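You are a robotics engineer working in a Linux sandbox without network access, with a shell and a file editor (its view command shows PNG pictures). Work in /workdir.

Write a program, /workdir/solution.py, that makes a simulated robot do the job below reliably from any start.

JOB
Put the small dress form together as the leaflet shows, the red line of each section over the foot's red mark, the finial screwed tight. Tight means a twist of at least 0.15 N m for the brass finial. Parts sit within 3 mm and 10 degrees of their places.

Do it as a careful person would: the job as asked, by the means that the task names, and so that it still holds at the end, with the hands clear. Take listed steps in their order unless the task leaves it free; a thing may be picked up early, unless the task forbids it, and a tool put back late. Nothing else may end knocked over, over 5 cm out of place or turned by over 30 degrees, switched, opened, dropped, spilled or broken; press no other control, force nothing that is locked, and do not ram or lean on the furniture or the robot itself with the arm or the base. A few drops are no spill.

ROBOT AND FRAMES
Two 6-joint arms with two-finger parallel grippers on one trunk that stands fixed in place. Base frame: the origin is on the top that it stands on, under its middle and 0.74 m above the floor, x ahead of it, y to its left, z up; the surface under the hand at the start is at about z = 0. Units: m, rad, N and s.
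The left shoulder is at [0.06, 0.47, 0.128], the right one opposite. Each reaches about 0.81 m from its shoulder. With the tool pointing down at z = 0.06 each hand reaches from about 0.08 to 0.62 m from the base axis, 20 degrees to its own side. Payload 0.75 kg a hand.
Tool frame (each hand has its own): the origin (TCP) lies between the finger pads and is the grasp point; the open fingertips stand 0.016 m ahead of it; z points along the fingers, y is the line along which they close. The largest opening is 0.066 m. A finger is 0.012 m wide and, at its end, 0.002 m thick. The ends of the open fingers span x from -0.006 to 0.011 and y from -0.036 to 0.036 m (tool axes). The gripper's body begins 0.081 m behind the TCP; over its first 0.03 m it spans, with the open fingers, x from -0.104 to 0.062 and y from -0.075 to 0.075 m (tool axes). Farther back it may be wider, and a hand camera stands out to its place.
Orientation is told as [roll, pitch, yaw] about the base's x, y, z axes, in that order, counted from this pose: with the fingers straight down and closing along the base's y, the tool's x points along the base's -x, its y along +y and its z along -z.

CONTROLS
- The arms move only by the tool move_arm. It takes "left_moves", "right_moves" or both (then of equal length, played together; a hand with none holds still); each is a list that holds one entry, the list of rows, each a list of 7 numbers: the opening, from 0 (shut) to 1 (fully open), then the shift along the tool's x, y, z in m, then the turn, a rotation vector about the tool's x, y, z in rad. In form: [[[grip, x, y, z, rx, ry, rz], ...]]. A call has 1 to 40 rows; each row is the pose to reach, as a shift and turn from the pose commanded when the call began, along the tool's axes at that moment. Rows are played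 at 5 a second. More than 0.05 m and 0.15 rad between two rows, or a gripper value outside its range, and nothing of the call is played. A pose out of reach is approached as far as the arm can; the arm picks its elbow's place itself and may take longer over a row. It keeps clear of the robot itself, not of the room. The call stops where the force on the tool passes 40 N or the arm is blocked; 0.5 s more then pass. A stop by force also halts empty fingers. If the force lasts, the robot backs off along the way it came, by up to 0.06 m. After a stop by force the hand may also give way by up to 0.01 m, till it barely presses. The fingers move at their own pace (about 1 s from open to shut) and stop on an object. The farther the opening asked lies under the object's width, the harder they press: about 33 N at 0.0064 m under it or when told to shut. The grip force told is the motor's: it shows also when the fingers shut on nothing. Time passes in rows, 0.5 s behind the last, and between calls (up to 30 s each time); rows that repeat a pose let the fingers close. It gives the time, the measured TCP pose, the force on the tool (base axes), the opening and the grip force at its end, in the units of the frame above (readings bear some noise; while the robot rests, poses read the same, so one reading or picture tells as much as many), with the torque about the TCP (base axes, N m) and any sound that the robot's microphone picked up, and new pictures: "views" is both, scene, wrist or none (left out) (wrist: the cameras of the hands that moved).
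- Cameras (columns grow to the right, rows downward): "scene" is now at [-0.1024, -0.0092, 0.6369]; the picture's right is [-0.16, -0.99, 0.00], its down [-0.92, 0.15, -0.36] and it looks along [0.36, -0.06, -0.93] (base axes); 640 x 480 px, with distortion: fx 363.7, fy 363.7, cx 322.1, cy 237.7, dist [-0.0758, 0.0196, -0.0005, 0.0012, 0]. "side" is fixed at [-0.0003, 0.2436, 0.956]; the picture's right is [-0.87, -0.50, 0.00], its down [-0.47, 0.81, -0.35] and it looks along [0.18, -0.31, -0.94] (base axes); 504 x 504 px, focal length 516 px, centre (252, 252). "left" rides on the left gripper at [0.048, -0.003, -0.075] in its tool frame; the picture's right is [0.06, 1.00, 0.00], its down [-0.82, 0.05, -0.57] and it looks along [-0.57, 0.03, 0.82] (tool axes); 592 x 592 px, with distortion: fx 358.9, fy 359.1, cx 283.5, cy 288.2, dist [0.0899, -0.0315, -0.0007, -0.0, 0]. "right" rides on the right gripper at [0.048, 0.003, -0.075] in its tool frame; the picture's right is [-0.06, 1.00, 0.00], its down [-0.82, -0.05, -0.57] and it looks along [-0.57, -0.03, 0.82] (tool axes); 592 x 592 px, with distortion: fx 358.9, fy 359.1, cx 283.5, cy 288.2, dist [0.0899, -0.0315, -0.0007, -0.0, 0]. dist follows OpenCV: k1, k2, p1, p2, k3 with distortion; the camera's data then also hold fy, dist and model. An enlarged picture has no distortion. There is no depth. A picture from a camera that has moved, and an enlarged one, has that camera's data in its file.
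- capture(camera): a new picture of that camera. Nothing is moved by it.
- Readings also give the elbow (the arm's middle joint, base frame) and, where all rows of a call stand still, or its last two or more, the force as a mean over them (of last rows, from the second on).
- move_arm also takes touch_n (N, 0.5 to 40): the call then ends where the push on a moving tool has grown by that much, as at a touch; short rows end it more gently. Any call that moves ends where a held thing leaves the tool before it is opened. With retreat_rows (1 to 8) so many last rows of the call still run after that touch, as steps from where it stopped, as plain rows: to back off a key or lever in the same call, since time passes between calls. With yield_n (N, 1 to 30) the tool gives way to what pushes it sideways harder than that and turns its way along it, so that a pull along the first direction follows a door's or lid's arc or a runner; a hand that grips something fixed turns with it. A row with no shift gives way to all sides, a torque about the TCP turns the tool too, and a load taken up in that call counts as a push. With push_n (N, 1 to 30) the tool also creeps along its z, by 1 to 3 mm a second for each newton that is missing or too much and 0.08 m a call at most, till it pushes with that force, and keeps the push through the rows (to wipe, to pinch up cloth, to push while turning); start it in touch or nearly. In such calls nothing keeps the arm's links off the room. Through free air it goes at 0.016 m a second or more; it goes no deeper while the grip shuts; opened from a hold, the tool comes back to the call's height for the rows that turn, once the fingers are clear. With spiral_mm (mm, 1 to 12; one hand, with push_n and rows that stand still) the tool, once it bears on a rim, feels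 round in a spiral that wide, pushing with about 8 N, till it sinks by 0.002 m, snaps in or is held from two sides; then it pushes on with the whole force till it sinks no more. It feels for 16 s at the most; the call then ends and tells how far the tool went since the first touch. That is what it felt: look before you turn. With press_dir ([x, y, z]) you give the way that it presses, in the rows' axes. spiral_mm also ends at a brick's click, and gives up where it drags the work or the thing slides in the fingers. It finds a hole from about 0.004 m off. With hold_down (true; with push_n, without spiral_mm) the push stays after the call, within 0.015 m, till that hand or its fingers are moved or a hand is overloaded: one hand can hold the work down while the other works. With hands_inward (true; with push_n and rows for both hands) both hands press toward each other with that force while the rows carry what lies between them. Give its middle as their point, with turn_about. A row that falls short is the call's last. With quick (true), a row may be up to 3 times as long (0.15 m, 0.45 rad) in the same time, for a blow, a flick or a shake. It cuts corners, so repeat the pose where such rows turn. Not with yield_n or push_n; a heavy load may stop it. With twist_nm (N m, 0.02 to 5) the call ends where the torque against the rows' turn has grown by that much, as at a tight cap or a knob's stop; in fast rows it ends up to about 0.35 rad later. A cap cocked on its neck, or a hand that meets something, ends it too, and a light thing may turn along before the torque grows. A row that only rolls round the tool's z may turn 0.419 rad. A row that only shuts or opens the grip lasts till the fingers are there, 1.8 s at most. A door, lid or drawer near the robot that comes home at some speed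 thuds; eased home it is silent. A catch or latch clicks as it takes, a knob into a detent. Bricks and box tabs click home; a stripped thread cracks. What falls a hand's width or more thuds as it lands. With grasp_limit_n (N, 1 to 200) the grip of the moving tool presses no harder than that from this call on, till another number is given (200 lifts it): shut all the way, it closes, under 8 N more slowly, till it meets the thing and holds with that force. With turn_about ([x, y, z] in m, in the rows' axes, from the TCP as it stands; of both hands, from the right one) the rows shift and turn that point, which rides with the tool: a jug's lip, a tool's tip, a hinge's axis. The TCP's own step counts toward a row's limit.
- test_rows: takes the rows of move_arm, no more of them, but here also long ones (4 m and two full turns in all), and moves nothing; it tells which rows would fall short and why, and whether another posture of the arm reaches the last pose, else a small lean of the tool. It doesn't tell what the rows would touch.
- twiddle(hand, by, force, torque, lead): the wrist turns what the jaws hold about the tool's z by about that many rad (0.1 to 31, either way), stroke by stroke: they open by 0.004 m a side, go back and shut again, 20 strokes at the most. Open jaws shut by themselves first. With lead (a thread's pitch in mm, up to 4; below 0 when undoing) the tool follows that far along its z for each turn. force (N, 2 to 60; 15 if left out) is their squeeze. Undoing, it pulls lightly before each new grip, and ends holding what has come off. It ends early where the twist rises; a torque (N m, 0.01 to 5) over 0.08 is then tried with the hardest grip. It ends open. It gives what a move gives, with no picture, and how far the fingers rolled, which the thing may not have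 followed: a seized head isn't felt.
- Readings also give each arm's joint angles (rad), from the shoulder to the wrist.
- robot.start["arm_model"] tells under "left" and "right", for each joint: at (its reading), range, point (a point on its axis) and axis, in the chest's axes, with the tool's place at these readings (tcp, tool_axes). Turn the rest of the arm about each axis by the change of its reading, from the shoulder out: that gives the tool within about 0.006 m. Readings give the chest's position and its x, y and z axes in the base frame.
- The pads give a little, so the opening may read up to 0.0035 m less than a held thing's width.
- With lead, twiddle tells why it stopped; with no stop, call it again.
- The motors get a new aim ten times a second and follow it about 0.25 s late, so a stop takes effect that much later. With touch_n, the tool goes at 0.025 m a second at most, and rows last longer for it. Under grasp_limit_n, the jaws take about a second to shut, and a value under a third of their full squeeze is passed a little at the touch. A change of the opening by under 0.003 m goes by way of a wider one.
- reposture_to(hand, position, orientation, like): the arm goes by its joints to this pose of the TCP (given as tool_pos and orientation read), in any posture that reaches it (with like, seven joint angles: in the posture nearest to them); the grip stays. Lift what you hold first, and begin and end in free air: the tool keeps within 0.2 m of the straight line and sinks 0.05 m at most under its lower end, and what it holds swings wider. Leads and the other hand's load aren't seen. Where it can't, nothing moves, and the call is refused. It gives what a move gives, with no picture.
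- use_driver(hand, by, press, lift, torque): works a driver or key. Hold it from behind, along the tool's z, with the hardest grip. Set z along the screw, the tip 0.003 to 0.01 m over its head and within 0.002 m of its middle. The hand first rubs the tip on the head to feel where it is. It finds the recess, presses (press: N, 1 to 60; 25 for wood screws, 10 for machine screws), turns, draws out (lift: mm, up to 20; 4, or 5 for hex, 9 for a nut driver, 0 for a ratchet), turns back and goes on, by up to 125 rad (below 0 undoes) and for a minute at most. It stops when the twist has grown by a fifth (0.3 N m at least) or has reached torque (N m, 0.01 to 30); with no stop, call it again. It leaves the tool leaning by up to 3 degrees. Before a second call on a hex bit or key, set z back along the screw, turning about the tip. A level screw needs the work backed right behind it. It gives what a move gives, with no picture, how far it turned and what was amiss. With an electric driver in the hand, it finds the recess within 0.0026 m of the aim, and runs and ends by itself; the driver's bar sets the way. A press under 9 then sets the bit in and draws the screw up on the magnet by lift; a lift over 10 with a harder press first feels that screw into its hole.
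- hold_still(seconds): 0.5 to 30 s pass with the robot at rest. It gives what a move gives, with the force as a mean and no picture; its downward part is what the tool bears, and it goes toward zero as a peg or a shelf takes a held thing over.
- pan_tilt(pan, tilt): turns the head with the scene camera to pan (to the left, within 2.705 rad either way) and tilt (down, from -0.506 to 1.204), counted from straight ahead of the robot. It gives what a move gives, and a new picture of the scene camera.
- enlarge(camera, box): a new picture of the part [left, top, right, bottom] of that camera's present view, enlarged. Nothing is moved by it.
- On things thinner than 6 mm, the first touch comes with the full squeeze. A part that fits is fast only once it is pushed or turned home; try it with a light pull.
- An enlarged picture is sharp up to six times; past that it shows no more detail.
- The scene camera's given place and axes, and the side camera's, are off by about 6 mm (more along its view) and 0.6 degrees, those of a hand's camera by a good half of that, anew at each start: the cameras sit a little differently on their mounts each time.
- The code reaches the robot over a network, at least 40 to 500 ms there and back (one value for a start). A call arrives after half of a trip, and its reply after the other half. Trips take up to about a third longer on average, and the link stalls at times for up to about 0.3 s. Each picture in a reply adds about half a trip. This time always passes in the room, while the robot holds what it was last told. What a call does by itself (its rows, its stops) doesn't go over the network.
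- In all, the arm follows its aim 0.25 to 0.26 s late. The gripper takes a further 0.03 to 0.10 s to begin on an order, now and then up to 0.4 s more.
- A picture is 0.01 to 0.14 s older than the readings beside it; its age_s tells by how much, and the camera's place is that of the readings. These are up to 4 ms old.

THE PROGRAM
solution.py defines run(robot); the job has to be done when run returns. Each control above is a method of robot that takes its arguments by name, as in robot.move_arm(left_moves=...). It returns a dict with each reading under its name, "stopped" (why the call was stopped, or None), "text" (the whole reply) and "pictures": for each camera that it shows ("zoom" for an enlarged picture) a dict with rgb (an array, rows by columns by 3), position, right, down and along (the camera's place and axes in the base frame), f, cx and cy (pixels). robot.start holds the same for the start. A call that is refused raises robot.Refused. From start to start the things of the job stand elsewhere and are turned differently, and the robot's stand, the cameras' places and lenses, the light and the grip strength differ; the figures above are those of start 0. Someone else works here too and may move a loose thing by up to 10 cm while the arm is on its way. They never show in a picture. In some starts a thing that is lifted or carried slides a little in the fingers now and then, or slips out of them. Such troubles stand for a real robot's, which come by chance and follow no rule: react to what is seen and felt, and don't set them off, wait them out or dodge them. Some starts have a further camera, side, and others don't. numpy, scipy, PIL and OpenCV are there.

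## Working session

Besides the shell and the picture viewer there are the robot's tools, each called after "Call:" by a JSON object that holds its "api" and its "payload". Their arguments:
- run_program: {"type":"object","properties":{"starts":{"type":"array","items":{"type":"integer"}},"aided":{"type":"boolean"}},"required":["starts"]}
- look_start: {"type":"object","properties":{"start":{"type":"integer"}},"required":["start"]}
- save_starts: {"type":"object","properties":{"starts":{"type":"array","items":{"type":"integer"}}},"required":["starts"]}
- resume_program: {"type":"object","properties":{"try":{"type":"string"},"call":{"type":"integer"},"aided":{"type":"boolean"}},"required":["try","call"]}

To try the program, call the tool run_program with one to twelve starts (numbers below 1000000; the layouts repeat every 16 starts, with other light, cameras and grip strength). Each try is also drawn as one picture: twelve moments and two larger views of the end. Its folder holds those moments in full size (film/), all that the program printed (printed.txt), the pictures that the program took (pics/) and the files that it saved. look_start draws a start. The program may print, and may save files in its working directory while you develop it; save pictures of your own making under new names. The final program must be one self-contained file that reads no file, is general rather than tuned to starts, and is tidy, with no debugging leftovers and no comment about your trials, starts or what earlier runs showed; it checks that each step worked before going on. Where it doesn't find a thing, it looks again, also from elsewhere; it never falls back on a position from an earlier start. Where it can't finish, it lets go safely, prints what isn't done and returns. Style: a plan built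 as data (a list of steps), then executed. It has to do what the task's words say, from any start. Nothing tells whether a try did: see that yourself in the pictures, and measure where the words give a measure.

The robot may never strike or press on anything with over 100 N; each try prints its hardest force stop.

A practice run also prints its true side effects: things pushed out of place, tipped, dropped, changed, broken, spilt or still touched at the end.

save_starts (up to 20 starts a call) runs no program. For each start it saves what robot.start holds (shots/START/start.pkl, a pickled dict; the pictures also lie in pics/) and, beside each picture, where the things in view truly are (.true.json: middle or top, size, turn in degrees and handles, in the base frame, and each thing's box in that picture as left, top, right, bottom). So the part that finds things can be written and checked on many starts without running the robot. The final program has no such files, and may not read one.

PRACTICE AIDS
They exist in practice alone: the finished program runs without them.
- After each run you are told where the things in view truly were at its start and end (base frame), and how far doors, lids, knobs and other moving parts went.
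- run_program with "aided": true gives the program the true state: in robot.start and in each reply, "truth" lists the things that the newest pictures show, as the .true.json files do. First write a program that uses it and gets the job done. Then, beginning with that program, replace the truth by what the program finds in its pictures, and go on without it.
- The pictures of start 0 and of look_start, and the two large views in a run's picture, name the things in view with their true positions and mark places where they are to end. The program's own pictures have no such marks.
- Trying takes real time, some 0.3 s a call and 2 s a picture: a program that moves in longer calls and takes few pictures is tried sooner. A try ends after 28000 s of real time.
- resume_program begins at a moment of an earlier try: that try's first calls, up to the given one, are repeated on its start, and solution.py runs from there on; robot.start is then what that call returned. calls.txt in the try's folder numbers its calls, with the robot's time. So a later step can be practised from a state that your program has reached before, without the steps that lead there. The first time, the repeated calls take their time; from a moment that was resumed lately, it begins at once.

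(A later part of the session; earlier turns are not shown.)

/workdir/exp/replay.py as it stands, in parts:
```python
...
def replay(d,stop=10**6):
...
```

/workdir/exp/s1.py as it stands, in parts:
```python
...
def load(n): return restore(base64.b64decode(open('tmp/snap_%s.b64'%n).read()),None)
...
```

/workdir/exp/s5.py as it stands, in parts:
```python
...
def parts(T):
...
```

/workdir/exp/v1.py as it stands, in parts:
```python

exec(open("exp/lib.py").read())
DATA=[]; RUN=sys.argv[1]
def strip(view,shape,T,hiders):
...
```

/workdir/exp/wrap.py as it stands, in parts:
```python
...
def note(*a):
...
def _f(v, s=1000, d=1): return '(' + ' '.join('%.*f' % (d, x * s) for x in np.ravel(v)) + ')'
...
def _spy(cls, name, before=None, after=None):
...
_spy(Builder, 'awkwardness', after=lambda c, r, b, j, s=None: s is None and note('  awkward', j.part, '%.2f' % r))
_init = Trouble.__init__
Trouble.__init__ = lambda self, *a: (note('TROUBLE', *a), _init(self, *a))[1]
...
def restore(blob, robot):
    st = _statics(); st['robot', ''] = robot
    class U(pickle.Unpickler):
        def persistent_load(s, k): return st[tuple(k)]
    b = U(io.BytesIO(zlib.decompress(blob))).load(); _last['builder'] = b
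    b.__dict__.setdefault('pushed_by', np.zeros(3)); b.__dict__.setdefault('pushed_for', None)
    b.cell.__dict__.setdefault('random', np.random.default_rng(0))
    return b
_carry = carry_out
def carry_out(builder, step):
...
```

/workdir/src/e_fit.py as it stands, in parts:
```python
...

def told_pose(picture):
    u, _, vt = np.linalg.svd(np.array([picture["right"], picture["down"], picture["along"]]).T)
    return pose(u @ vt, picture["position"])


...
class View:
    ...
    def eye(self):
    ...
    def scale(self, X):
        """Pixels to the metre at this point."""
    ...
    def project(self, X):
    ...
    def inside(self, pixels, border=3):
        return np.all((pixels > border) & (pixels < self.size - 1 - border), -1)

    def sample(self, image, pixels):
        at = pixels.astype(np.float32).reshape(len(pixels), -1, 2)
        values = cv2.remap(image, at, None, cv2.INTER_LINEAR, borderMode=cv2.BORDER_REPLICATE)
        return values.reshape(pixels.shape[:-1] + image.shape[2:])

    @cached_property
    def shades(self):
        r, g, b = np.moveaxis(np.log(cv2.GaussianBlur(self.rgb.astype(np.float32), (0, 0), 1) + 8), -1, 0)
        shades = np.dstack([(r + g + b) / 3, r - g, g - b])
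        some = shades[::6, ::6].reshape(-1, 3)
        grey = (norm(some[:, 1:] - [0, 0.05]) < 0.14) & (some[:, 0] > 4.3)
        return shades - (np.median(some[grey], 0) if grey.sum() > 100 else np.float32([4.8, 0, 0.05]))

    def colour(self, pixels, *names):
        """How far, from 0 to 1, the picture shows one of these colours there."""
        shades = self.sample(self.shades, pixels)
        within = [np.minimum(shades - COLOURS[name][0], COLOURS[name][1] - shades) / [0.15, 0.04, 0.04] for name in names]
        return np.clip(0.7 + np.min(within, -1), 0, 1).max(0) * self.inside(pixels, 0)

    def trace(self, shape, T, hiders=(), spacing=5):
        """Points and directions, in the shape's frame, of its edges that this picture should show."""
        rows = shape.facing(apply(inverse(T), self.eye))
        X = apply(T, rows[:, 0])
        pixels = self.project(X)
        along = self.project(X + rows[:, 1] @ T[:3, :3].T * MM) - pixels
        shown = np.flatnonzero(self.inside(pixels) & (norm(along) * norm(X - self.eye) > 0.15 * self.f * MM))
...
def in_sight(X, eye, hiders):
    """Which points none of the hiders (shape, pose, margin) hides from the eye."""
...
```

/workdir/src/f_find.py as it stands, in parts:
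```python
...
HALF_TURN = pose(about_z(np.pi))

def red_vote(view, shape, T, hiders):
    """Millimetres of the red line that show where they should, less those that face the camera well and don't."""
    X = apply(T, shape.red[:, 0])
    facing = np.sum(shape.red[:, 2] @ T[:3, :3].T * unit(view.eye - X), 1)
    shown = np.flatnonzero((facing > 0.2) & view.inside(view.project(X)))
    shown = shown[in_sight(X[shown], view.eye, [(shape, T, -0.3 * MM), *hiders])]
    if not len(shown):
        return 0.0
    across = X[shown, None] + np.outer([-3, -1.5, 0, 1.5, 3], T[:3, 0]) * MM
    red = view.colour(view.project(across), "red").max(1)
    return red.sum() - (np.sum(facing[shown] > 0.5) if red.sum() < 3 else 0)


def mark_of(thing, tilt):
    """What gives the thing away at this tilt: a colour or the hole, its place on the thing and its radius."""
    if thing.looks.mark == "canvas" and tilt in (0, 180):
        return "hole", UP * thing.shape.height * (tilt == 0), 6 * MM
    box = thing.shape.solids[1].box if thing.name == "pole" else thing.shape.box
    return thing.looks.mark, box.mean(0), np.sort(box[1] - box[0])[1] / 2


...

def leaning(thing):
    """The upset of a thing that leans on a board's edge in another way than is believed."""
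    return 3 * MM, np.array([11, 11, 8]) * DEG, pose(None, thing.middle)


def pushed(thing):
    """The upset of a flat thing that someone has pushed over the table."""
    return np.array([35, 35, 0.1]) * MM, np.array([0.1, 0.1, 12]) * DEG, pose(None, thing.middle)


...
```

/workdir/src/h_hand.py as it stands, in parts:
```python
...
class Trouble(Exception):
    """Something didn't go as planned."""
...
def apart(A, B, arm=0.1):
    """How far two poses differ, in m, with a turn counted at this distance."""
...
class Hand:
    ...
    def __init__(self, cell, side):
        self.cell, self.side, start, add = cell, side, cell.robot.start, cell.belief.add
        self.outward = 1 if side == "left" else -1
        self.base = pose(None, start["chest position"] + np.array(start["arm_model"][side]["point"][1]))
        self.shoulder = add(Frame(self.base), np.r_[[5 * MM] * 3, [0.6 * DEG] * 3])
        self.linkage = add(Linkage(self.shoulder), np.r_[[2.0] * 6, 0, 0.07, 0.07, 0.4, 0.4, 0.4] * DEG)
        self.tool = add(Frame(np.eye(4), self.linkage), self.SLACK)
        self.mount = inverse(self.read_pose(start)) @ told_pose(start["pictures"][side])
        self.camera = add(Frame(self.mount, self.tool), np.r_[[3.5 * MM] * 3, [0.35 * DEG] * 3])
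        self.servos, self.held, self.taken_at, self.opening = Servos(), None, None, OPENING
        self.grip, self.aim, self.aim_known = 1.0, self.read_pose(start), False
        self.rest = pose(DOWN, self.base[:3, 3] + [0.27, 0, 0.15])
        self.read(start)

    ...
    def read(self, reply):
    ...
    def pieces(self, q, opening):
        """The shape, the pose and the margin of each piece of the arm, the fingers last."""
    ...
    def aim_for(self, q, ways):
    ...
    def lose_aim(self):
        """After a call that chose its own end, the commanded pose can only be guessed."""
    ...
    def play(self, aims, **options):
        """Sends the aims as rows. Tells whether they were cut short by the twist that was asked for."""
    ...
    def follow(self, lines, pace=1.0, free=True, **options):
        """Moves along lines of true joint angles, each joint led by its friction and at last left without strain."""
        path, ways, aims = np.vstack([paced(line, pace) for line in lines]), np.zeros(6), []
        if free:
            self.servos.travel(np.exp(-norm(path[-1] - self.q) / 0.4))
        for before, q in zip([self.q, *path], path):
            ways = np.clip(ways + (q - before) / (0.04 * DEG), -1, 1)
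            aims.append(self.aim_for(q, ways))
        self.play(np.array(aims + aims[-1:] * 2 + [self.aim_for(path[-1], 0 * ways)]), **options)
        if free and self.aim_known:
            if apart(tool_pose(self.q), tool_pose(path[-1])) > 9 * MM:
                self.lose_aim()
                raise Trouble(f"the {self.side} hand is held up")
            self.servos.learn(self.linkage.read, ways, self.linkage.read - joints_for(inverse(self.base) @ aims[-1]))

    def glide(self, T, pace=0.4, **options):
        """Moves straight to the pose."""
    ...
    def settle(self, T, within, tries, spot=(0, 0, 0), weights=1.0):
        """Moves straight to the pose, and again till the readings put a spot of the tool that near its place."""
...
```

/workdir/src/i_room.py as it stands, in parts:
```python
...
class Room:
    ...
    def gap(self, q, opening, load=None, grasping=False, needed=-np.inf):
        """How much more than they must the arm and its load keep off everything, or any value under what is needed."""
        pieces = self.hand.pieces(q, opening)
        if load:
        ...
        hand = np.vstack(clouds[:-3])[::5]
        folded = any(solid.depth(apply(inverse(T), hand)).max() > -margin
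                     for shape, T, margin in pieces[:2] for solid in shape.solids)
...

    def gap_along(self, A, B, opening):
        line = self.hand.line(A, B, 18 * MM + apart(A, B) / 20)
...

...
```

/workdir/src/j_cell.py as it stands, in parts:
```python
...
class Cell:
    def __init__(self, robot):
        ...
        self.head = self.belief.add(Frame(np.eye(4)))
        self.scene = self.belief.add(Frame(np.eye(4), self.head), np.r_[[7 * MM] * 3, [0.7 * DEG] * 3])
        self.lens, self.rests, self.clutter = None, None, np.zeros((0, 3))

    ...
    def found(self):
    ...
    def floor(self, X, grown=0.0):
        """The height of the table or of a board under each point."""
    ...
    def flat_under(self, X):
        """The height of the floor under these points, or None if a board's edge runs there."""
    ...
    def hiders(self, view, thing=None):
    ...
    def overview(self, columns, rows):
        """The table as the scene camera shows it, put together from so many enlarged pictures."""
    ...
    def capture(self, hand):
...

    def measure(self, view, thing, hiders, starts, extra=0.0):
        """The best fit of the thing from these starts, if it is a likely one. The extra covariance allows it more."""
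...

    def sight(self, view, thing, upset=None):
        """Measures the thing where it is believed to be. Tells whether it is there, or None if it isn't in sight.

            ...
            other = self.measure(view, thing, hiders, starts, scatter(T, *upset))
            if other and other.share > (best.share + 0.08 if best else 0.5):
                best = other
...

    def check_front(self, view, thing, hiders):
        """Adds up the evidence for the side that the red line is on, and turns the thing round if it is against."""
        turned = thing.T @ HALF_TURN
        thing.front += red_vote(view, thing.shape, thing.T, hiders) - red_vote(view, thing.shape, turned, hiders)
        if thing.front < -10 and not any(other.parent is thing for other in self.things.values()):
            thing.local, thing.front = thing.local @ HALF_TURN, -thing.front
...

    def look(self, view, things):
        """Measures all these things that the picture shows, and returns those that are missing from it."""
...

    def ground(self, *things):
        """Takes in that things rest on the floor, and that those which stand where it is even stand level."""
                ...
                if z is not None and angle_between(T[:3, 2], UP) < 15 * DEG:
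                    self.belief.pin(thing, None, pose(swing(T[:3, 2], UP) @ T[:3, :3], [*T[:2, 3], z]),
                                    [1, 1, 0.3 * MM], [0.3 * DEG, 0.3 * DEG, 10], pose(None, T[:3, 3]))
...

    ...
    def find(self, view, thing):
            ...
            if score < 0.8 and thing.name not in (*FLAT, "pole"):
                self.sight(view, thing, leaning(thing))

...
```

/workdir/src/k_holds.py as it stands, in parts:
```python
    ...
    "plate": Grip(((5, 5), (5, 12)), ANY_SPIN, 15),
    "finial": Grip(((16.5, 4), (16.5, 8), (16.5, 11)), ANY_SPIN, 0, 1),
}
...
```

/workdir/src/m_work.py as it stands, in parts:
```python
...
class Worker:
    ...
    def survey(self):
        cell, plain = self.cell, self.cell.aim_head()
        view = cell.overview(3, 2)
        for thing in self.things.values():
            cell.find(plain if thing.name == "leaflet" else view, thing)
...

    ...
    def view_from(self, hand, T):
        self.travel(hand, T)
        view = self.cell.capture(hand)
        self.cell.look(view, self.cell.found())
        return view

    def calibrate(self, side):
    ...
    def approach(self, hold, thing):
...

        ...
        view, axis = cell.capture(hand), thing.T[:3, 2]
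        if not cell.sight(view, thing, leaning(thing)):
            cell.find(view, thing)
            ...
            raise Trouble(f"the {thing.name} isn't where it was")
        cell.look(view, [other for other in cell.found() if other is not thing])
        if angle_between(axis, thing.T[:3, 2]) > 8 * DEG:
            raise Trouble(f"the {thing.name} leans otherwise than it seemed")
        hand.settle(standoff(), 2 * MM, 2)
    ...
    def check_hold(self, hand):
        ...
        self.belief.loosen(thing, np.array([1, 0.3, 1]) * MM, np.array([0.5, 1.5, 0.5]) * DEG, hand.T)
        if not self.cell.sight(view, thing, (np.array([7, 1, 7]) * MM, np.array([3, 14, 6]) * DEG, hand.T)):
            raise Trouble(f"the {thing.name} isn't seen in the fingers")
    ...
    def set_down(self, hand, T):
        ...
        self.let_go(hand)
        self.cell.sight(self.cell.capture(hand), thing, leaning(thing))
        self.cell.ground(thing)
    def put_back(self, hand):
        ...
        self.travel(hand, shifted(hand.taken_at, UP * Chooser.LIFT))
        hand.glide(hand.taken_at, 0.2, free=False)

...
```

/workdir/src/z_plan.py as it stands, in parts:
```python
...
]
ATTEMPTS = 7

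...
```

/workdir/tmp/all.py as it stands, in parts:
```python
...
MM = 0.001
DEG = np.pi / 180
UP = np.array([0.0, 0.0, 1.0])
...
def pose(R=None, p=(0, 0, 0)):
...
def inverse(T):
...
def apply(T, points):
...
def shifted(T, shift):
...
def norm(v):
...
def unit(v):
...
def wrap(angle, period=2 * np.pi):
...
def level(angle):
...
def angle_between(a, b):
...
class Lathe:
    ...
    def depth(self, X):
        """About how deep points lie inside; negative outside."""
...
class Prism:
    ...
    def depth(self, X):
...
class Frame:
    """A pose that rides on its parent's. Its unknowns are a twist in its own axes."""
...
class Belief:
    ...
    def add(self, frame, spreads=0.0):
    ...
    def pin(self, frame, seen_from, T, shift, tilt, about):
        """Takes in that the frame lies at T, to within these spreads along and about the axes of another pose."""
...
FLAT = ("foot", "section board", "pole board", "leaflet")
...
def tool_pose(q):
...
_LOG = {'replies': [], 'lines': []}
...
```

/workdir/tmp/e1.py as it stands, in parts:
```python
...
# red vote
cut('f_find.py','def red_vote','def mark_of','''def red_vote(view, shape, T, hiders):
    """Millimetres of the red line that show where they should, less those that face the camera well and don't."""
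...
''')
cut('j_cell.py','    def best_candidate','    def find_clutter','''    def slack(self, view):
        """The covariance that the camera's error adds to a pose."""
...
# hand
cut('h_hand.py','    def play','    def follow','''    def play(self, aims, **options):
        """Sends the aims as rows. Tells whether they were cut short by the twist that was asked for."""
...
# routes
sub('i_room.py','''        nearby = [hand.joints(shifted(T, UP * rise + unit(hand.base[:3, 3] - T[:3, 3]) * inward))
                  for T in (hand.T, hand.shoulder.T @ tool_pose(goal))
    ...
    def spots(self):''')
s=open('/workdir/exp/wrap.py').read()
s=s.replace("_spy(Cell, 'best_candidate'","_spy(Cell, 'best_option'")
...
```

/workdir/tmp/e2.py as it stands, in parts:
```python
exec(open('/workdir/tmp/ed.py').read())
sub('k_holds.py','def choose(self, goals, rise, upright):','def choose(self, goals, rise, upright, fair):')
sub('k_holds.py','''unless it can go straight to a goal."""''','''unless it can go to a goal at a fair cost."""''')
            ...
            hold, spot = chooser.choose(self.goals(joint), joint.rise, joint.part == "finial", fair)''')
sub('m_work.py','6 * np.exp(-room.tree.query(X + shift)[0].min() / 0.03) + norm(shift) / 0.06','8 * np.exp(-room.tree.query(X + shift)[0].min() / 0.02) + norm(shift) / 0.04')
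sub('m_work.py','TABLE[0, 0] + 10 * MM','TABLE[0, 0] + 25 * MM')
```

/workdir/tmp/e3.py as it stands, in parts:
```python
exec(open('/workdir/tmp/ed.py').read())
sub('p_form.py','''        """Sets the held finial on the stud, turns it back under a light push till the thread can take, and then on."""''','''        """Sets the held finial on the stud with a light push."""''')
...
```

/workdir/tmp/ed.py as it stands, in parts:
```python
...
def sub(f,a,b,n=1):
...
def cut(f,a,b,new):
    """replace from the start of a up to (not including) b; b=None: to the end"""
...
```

```bash
cd /workdir; export LC_ALL=C OMP_NUM_THREADS=1; cat > exp/v2.py <<'E'
import pickle,glob,numpy as np
D=sum((pickle.load(open(f,'rb')) for f in glob.glob('tmp/votes_*')),[])
def old(s):
    if s is None: return 0
    f,sh,sc=s; sh=sh[:,4:9]
    lo,hi=np.array((-1.2,.5,-.2)),np.array((.3,2,.3))
    red=np.clip(.7+np.min(np.minimum(sh-lo,hi-sh)/[.15,.04,.04],-1),0,1).max(1)
    return red.sum()-(np.sum(f>.5) if red.sum()<3 else 0)
def ridge(s):
    f,sh,sc=s; r=sh[...,1]-np.maximum(sh[...,2]-.12,0)
    return r[:,4:9].max(1)-np.maximum(r[:,1],r[:,-2])
rows=[]
for run,n,name,scene,c,A,B in D:
    for k,s in ((1,A),(0,B)):
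        if s is not None and (s[0]>.5).sum()>8:
            g=s[0]>.5; r=ridge(s)[g]
            rows.append((k,s[2],np.median(r),np.percentile(r,15),np.percentile(r,85),old(s),g.sum(),run[-2:],n,name))
for k in (1,0):
  for a,b in ((0,.6),(.6,.8),(.8,1.1),(1.1,1.5),(1.5,2.2),(2.2,9)):
    R=np.array([r[2:7] for r in rows if r[0]==k and a<=r[1]<b])
    if len(R): print(k,a,b,len(R),'median ridge pct',np.round(np.percentile(R[:,0],[0,5,25,50,95,100]),2),'p85 max %.2f'%R[:,2].max(),'old<0: %d'%(R[:,3]<0).sum())
print([ (round(r[1],2),round(r[2],2),*r[6:]) for r in rows if r[0]==1 and r[2]<.2])
print([ (round(r[1],2),round(r[4],2),*r[6:]) for r in rows if r[0]==0 and r[4]>.1])
E
python exp/v2.py | sed 's/np\.[a-z0-9]*//g'
```

```text
1 0 0.6 3 median ridge pct [0.06 0.06 0.06 0.06 0.46 0.5 ] p85 max 0.52 old<0: 2
1 0.6 0.8 11 median ridge pct [0.11 0.14 0.33 0.62 0.81 0.82] p85 max 0.89 old<0: 2
1 0.8 1.1 127 median ridge pct [0.5  0.66 0.81 0.85 0.92 0.93] p85 max 1.00 old<0: 0
1 1.1 1.5 36 median ridge pct [0.49 0.72 0.87 0.93 1.08 1.09] p85 max 1.10 old<0: 0
1 1.5 2.2 27 median ridge pct [0.01 0.61 0.76 0.95 1.07 1.08] p85 max 1.10 old<0: 1
1 2.2 9 62 median ridge pct [0.51 0.89 0.98 1.   1.07 1.07] p85 max 1.09 old<0: 0
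0 0.6 0.8 9 median ridge pct [-0.01 -0.01 -0.    0.    0.    0.  ] p85 max 0.02 old<0: 9
0 0.8 1.1 70 median ridge pct [-0.07 -0.02 -0.    0.    0.01  0.01] p85 max 0.03 old<0: 70
0 1.1 1.5 24 median ridge pct [-0.01 -0.   -0.    0.    0.    0.01] p85 max 0.02 old<0: 24
0 1.5 2.2 30 median ridge pct [-0.01 -0.01 -0.    0.    0.01  0.03] p85 max 0.07 old<0: 30
0 2.2 9 33 median ridge pct [-0.06 -0.01  0.    0.    0.01  0.01] p85 max 0.03 old<0: 33
[((0.48), (0.06), (12), '57', 31, 'hip'), ((0.66), (0.17), (17), '57', 38, 'hip'), ((0.66), (0.11), (23), '57', 38, 'hip'), ((0.5), (0.06), (54), '55', 31, 'hip'), ((1.61), (0.01), (12), '61', 97, 'waist')]
[]
```

```bash
cd /workdir; export LC_ALL=C OMP_NUM_THREADS=1; python - <<'E'
exec(open('/workdir/tmp/ed.py').read())
# A
cut('i_room.py','        folded = any(','    def gap_along','''        fold = max(solid.depth(apply(inverse(T), hand)).max() + margin
                   for shape, T, margin in pieces[:2] for solid in shape.solids)
        return min(gap, -fold) if fold > 0 else gap

''')
# B
cut('h_hand.py','        self.play(np.array(aims + aims[-1:] * 2','            self.servos.learn','''        ending, goal = aims[-1:] * 2 + [self.aim_for(path[-1], 0 * ways)], tool_pose(path[-1])
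        self.play(np.array(aims + ending), **options)
        if free and self.aim_known:
            if apart(tool_pose(self.q), goal) > 6 * MM:
                self.play(np.array(aims[-1:] * 2 + ending), **options)
            if apart(tool_pose(self.q), goal) > 9 * MM:
                self.lose_aim()
                raise Trouble(f"the {self.side} hand is held up")
''')
sub('m_work.py','''        hand.glide(hand.taken_at, 0.2, free=False)''','''        hand.settle(shifted(hand.taken_at, UP * 10 * MM), 2 * MM, 2)
        hand.glide(hand.taken_at, 0.15, free=False)''')
# D
sub('e_fit.py','''def told_pose(picture):''','''class Camera(Frame):
    """A camera's frame, and the brightness, redness and yellowness in which it shows the bare table."""
    cast = np.float32([4.9, 0, 0.06])


def told_pose(picture):''')
cut('e_fit.py','''    @cached_property
    def shades''','    def colour(self','''    @cached_property
    def raw_shades(self):
        r, g, b = np.moveaxis(np.log(cv2.GaussianBlur(self.rgb.astype(np.float32), (0, 0), 1) + 8), -1, 0)
        return np.dstack([(r + g + b) / 3, r - g, g - b])

    @cached_property
    def shades(self):
        """Brightness, redness and yellowness relative to those of the picture's grey parts."""
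        some, cast = self.raw_shades[::6, ::6].reshape(-1, 3), self.camera.cast
        grey = (norm((some - cast)[:, 1:]) < 0.1) & (some[:, 0] > cast[0] - 0.6)
        return self.raw_shades - (np.median(some[grey], 0) if grey.sum() > 100 else cast)

''')
sub('h_hand.py','add(Frame(self.mount, self.tool)','add(Camera(self.mount, self.tool)')
sub('j_cell.py','self.belief.add(Frame(np.eye(4), self.head)','self.belief.add(Camera(np.eye(4), self.head)')
sub('j_cell.py','''    def measure(self, view''','''    def learn_cast(self, view):
        """Notes in what colour this picture's camera shows the bare table."""
        X = np.array(list(itertools.product(np.arange(0, 0.4, 0.015), np.arange(-0.33, 0.33, 0.015), [0])))
        X = X[(self.floor(X, 10 * MM) == 0) & view.inside(view.project(X))]
        X = X[in_sight(X, view.eye, self.hiders(view))]
        if len(X) > 60:
            view.camera.cast = np.median(view.sample(view.raw_shades, view.project(X)), 0)

    def measure(self, view''')
sub('m_work.py','''        view = cell.overview(3, 2)
        for thing in self.things.values():''','''        cell.learn_cast(plain)
        view = cell.overview(3, 2)
        for thing in self.things.values():''')
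sub('m_work.py','''        view = self.cell.capture(hand)
        self.cell.look(view, self.cell.found())
        return view''','''        view = self.cell.capture(hand)
        self.cell.learn_cast(view)
        self.cell.look(view, self.cell.found())
        return view''')
# E
cut('f_find.py','def red_vote','def mark_of','''def red_vote(view, shape, T, hiders):
    """Millimetres of the red line that show where they should, less half those that a sharp picture lacks."""
    X = apply(T, shape.red[:, 0])
    facing = np.sum(shape.red[:, 2] @ T[:3, :3].T * unit(view.eye - X), 1)
    shown = np.flatnonzero((facing > 0.2) & view.inside(view.project(X)))
    shown = shown[in_sight(X[shown], view.eye, [(shape, T, -0.3 * MM), *hiders])]
    if not len(shown):
        return 0.0
    across = X[shown, None] + np.outer([-9, -3, -1.5, 0, 1.5, 3, 9], T[:3, 0]) * MM
    shades = view.sample(view.shades, view.project(across))
    redness = shades[..., 1] - np.maximum(shades[..., 2] - 0.12, 0)
    red = np.clip((redness[:, 1:-1].max(1) - redness[:, [0, -1]].max(1) - 0.2) / 0.2, 0, 1).sum()
    lacking = red < 3 and view.scale(T[:3, 3]) * MM > 0.75
    return red - lacking * np.sum(facing[shown] > 0.5) / 2


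''')
sub('j_cell.py','''        turned = thing.T @ HALF_TURN
        thing.front += red_vote(view, thing.shape, thing.T, hiders) - red_vote(view, thing.shape, turned, hiders)
''','''        ahead, behind = (red_vote(view, thing.shape, T, hiders) for T in (thing.T, thing.T @ HALF_TURN))
        thing.front = min(thing.front + ahead - behind, 100)
''')
# G
sub('j_cell.py','''            if other and other.share > (best.share + 0.08 if best else 0.5):''','''            share, count = (best.share + 0.08, 0.7 * best.count) if best else (0.5, 0)
            if other and other.share > share and other.count > count:''')
# C/F
cut('f_find.py','def leaning(thing)','def pushed(','')
cut('j_cell.py','    def ground(self','                    self.belief.pin(thing, None, pose(swing','''    def even_floor(self, thing):
        """The height of the floor if the thing stands upright where that is even, else None."""
        T, cloud = thing.T, thing.shape.cloud
        if angle_between(T[:3, 2], UP) < 15 * DEG:
            return 0.0 if thing.name in FLAT else self.flat_under(apply(T, cloud[cloud[:, 2] < MM]))

    def leaning(self, thing):
        """The upset of a thing that may lean on a board's edge in another way than is believed."""
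        tilt = 11 if self.even_floor(thing) is None else 2
        return 3 * MM, np.array([tilt, tilt, 8]) * DEG, pose(None, thing.middle)

    def ground(self, *things):
        """Takes in that loose things rest on the floor, and that those which stand where it is even stand level."""
        for thing in sorted(things, key=lambda thing: thing.name not in FLAT):
            if thing.found and thing.parent is None and thing is not self.pole:
                T, X, z = thing.T, apply(thing.T, thing.shape.cloud), self.even_floor(thing)
                if z is not None:
''')
sub('j_cell.py','self.sight(view, thing, leaning(thing))','self.sight(view, thing, self.leaning(thing))')
sub('m_work.py','''        if not cell.sight(view, thing, leaning(thing)):''','''        if not cell.sight(view, thing, cell.leaning(thing)):''')
sub('m_work.py','''        cell.look(view, [other for other in cell.found() if other is not thing])
        if angle_between(axis''','''        cell.look(view, [other for other in cell.found() if other is not thing])
        cell.ground(thing)
        if angle_between(axis''')
sub('m_work.py','self.cell.sight(self.cell.capture(hand), thing, leaning(thing))','self.cell.sight(self.cell.capture(hand), thing, self.cell.leaning(thing))')
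sub('m_work.py','''        if not self.cell.sight(view, thing, (np.array([7, 1, 7]) * MM, np.array([3, 14, 6]) * DEG, hand.T)):''','''        swung = 3 if thing.name == "finial" else 14
        if not self.cell.sight(view, thing, (np.array([7, 1, 7]) * MM, np.array([3, swung, 6]) * DEG, hand.T)):''')
sub('k_holds.py','((16.5, 4), (16.5, 8), (16.5, 11))','((16.5, 2.5), (16.5, 7), (16.5, 11))')
sub('z_plan.py','ATTEMPTS = 7','ATTEMPTS = 12')
E
python - <<'E'
s=open('/workdir/exp/wrap.py').read()
s=s.replace("    b.cell.__dict__.setdefault('random', np.random.default_rng(0))\n","    b.cell.__dict__.setdefault('random', np.random.default_rng(0))\n    for c in [b.cell.scene] + [h.camera for h in b.hands]: c.__class__ = Camera\n")
s=s.replace("_init = Trouble.__init__","_spy(Cell, 'learn_cast', after=lambda c, r, cell, v: note('   cast', _f(v.camera.cast, 1, 2)))\n_init = Trouble.__init__")
open('/workdir/exp/wrap.py','w').write(s)
E
./build.sh; grep -n "leaning" src/*.py; cat exp/kin.py; cat exp/dev.py | head -60; head -30 exp/s7.py
```

```text
src/j_cell.py:172:    def leaning(self, thing):
src/j_cell.py:227:                self.sight(view, thing, self.leaning(thing))
src/k_holds.py:185:        tilts, leaning = self.thing.looks.tilts, angle_between(self.thing.T[:3, 2], UP) / DEG
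src/k_holds.py:194:            if not staged and 0 < tilt < leaning + 20 and not len(self.thing.shape.red):
src/m_work.py:129:        if not cell.sight(view, thing, cell.leaning(thing)):
src/m_work.py:190:        self.cell.sight(self.cell.capture(hand), thing, self.cell.leaning(thing))
# planner on the true layouts, without a robot
exec(open('exp/a1.py').read().split("if __name__")[0])
def desc(h): return '%s%d/%d'%(h.hand.side[0],np.round(np.degrees(np.arccos(-h.grasp[2,2]))*np.sign(-h.grasp[2,0]+1e-9)),round(h.shakiness/.8))
def dry(b,joints=(POLE,COLUMN,HIP,WAIST,BUST,NECK,PLATE,FINIAL)):
    out=[]
    def push(t,g):
        hand,first,shift=b.choose_push(t,g); out.append('PUSH-%s-%s(%d,%d)@%d'%(t.name,hand.side[0],*shift[:2]*1000,wrap(heading(first[:3,2])-heading(shift))/DEG)); t.local=shifted(t.local,shift)
    def pick(hold,t,lift):
        out.append(desc(hold)); hold.hand.held=t
    def set_down(hand,T): out.append('>(%d,%d)'%tuple(T[:2,3]*1000)); b.belief.put(hand.held,T); hand.held=None
    b.push,b.pick,b.set_down=push,pick,set_down; b.withdraw=b.locate=lambda *a:None
    for j in joints:
        t0=time.time(); out.append('| '+j.part[:3])
        try: b.fetch(j).held=None
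        except Trouble as e: out.append('X:'+str(e))
        mount(b,j)
        if time.time()-t0>6: out.append('%.0fs'%(time.time()-t0))
    return ' '.join(out)
if __name__=='__main__':
  for k in range(int(sys.argv[1]),int(sys.argv[2])): print(k,dry(make(k)),flush=True)
import sys,glob,json,pickle,time; sys.path.insert(0,'/workdir')
exec(compile(''.join(open(f).read() for f in sorted(glob.glob('/workdir/src/*.py'))),'/workdir/tmp/all.py','exec'))
open('/workdir/tmp/all.py','w').write(''.join(open(f).read() for f in sorted(glob.glob('/workdir/src/*.py'))))
from tools_m import montage
np.set_printoptions(precision=3,suppress=True,linewidth=200)
TN={'foot':'iron foot','pole':'square pole','column':'wooden column','hip':'hip section','waist':'waist section','bust':'bust section','neck':'neck piece','plate':'neck plate','finial':'brass finial','section board':'section board','pole board':'pole board','leaflet':'dress form leaflet'}
def loadpic(f):
    p=json.load(open(f[:-4]+'.json')); p={k:(np.array(v) if isinstance(v,list) else v) for k,v in p.items()}
    p['rgb']=cv2.imread(f)[:,:,::-1].copy(); return p
def layout(k):
    T={}
    for f in glob.glob(f'/workdir/shots/{k%16}/pics/*.true.json'):
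        for t in json.load(open(f))['things']: T[t['name']]=t
    return {n:T[TN[n]] for n in TN}
def true_pose(n,t):
    shape=SHAPES[n]
    if n=='pole': R=about_z(t['yaw']*DEG)@turn([np.pi/2,0,0]); return pose(R,np.array(t['centre'])-R@[0,0,.1365])
    R=about_z(t['yaw']*DEG); p=np.array(t['centre'])-R@(shape.middle*[1,1,0])*(n!='leaflet'); p[2]=t['foot_top_z'][0]; return pose(R,p)
def draw(view,items,hiders=(),s=1,gamma=.8,im=None):
    if im is None:
        im=(255*(view.rgb[:,:,::-1]/255.)**gamma).astype(np.uint8)
        if s!=1: im=cv2.resize(im,None,fx=s,fy=s,interpolation=cv2.INTER_CUBIC)
    for shape,T in items:
        t=view.trace(shape,T,[h for h in hiders if h[0] is not shape])
        if len(t):
            X,px,nr=view.lay(T,t); o,c=view.edges_across(px,nr,3); ok=((abs(o)<1.5)*c).max(1)>.2
            for p,k in zip(px,ok): cv2.circle(im,tuple(np.round(((p+.5)*s-.5)*8).astype(int).tolist()),6,(0,255,0) if k else (255,0,255),-1,cv2.LINE_AA,3)
    return im
exec(open('exp/replay.py').read())
ims=[]
def after(c,r,view,thing,hiders,slack):
    if thing.name in('plate','column'):
        seen=[]
        for s,T in r:
            m=apply(T,thing.shape.middle)
            if all(norm((m-o)[:2])>0.03 for o in seen):
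                seen.append(m); f=view.fit(thing.shape,T,T,np.eye(6)*1e-10,hiders,(1.3,)); w=[view.colour(p,*n).mean() for p,n,_ in patches(view,thing,T)]
                print('  ',thing.name,view.rgb.shape[1],'%.2f'%s,_f(m,d=0),'tilt %.0f'%(angle_between(T[:3,2],UP)/DEG),'share %.2f n%d in %.2f out %.2f'%(f.share,f.count,*w))
        if r and view.rgb.shape[1]<1000: ims.append(cv2.resize(draw(view,[(thing.shape,r[0][1])],hiders,1),(420,315)))
_c=candidates
def candidates(*a): r=_c(*a); after(None,r,*a); return r
for r in (22,23,26):
    L=layout(r); print(r,L['plate']['centre'],L['column']['centre']); _LOG['replies'].clear(); replay('runs/011_start%d'%r,13)
cv2.imwrite('tmp/a.png',np.vstack([np.hstack(ims[0::2]),np.hstack(ims[1::2])]))
```

```bash
cd /workdir; export LC_ALL=C OMP_NUM_THREADS=1; cat > tmp/t.py <<'E'
exec(open("exp/lib.py").read())
for r in sys.argv[1:]:
    _LOG['replies'].clear(); _LOG['lines'].clear()
    b=replay('runs/018_start'+r,16); print(r); print(' | '.join(l[4:].strip() for l in _LOG['lines'] if 'cand' in l or 'cast' in l or 'front' in l))
E
python tmp/t.py 50 57 & python tmp/t.py 46 58; wait
```

```text
DIVERGED at 15 pan_tilt enlarge
50
cast (4.90 0.19 0.16) | cand foot 0.88 | cand pole 0.67 | cand bust 0.95 | cand hip 0.90 | cand waist 0.94 | cand column 0.78 | cand plate 0.82 | cand finial 0.91 | cand neck 0.87
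57
cast (5.00 -0.03 0.07) | cand foot 0.86 | cand pole 0.71 | cand bust 0.97 | cand hip 0.92 | cand waist 0.92 | cand column 0.84 | cand plate 0.82 | cand finial 0.84 | cand neck 0.84 | cand section board 0.90 | cand pole board 0.90 | cand leaflet 0.99
46
cast (4.89 -0.03 -0.01) | cand foot 0.88 | cand pole 0.74 | cand bust 1.01 | cand hip 0.98 | cand waist 0.93 | cand column 0.82 | cand plate 0.79 | cand finial 0.83 | cand neck 0.85 | cand section board 0.78 | cand pole board 0.84 | cand leaflet 0.97
58
cast (4.97 0.03 0.12) | cand foot 0.89 | cand pole 0.73 | cand bust 0.98 | cand hip 0.97 | cand waist 0.77 | cand column 0.80 | cand plate 0.76 | cand finial 0.97 | cand neck 0.89 | cand section board 0.90 | cand pole board 0.85 | cand leaflet 0.95
```

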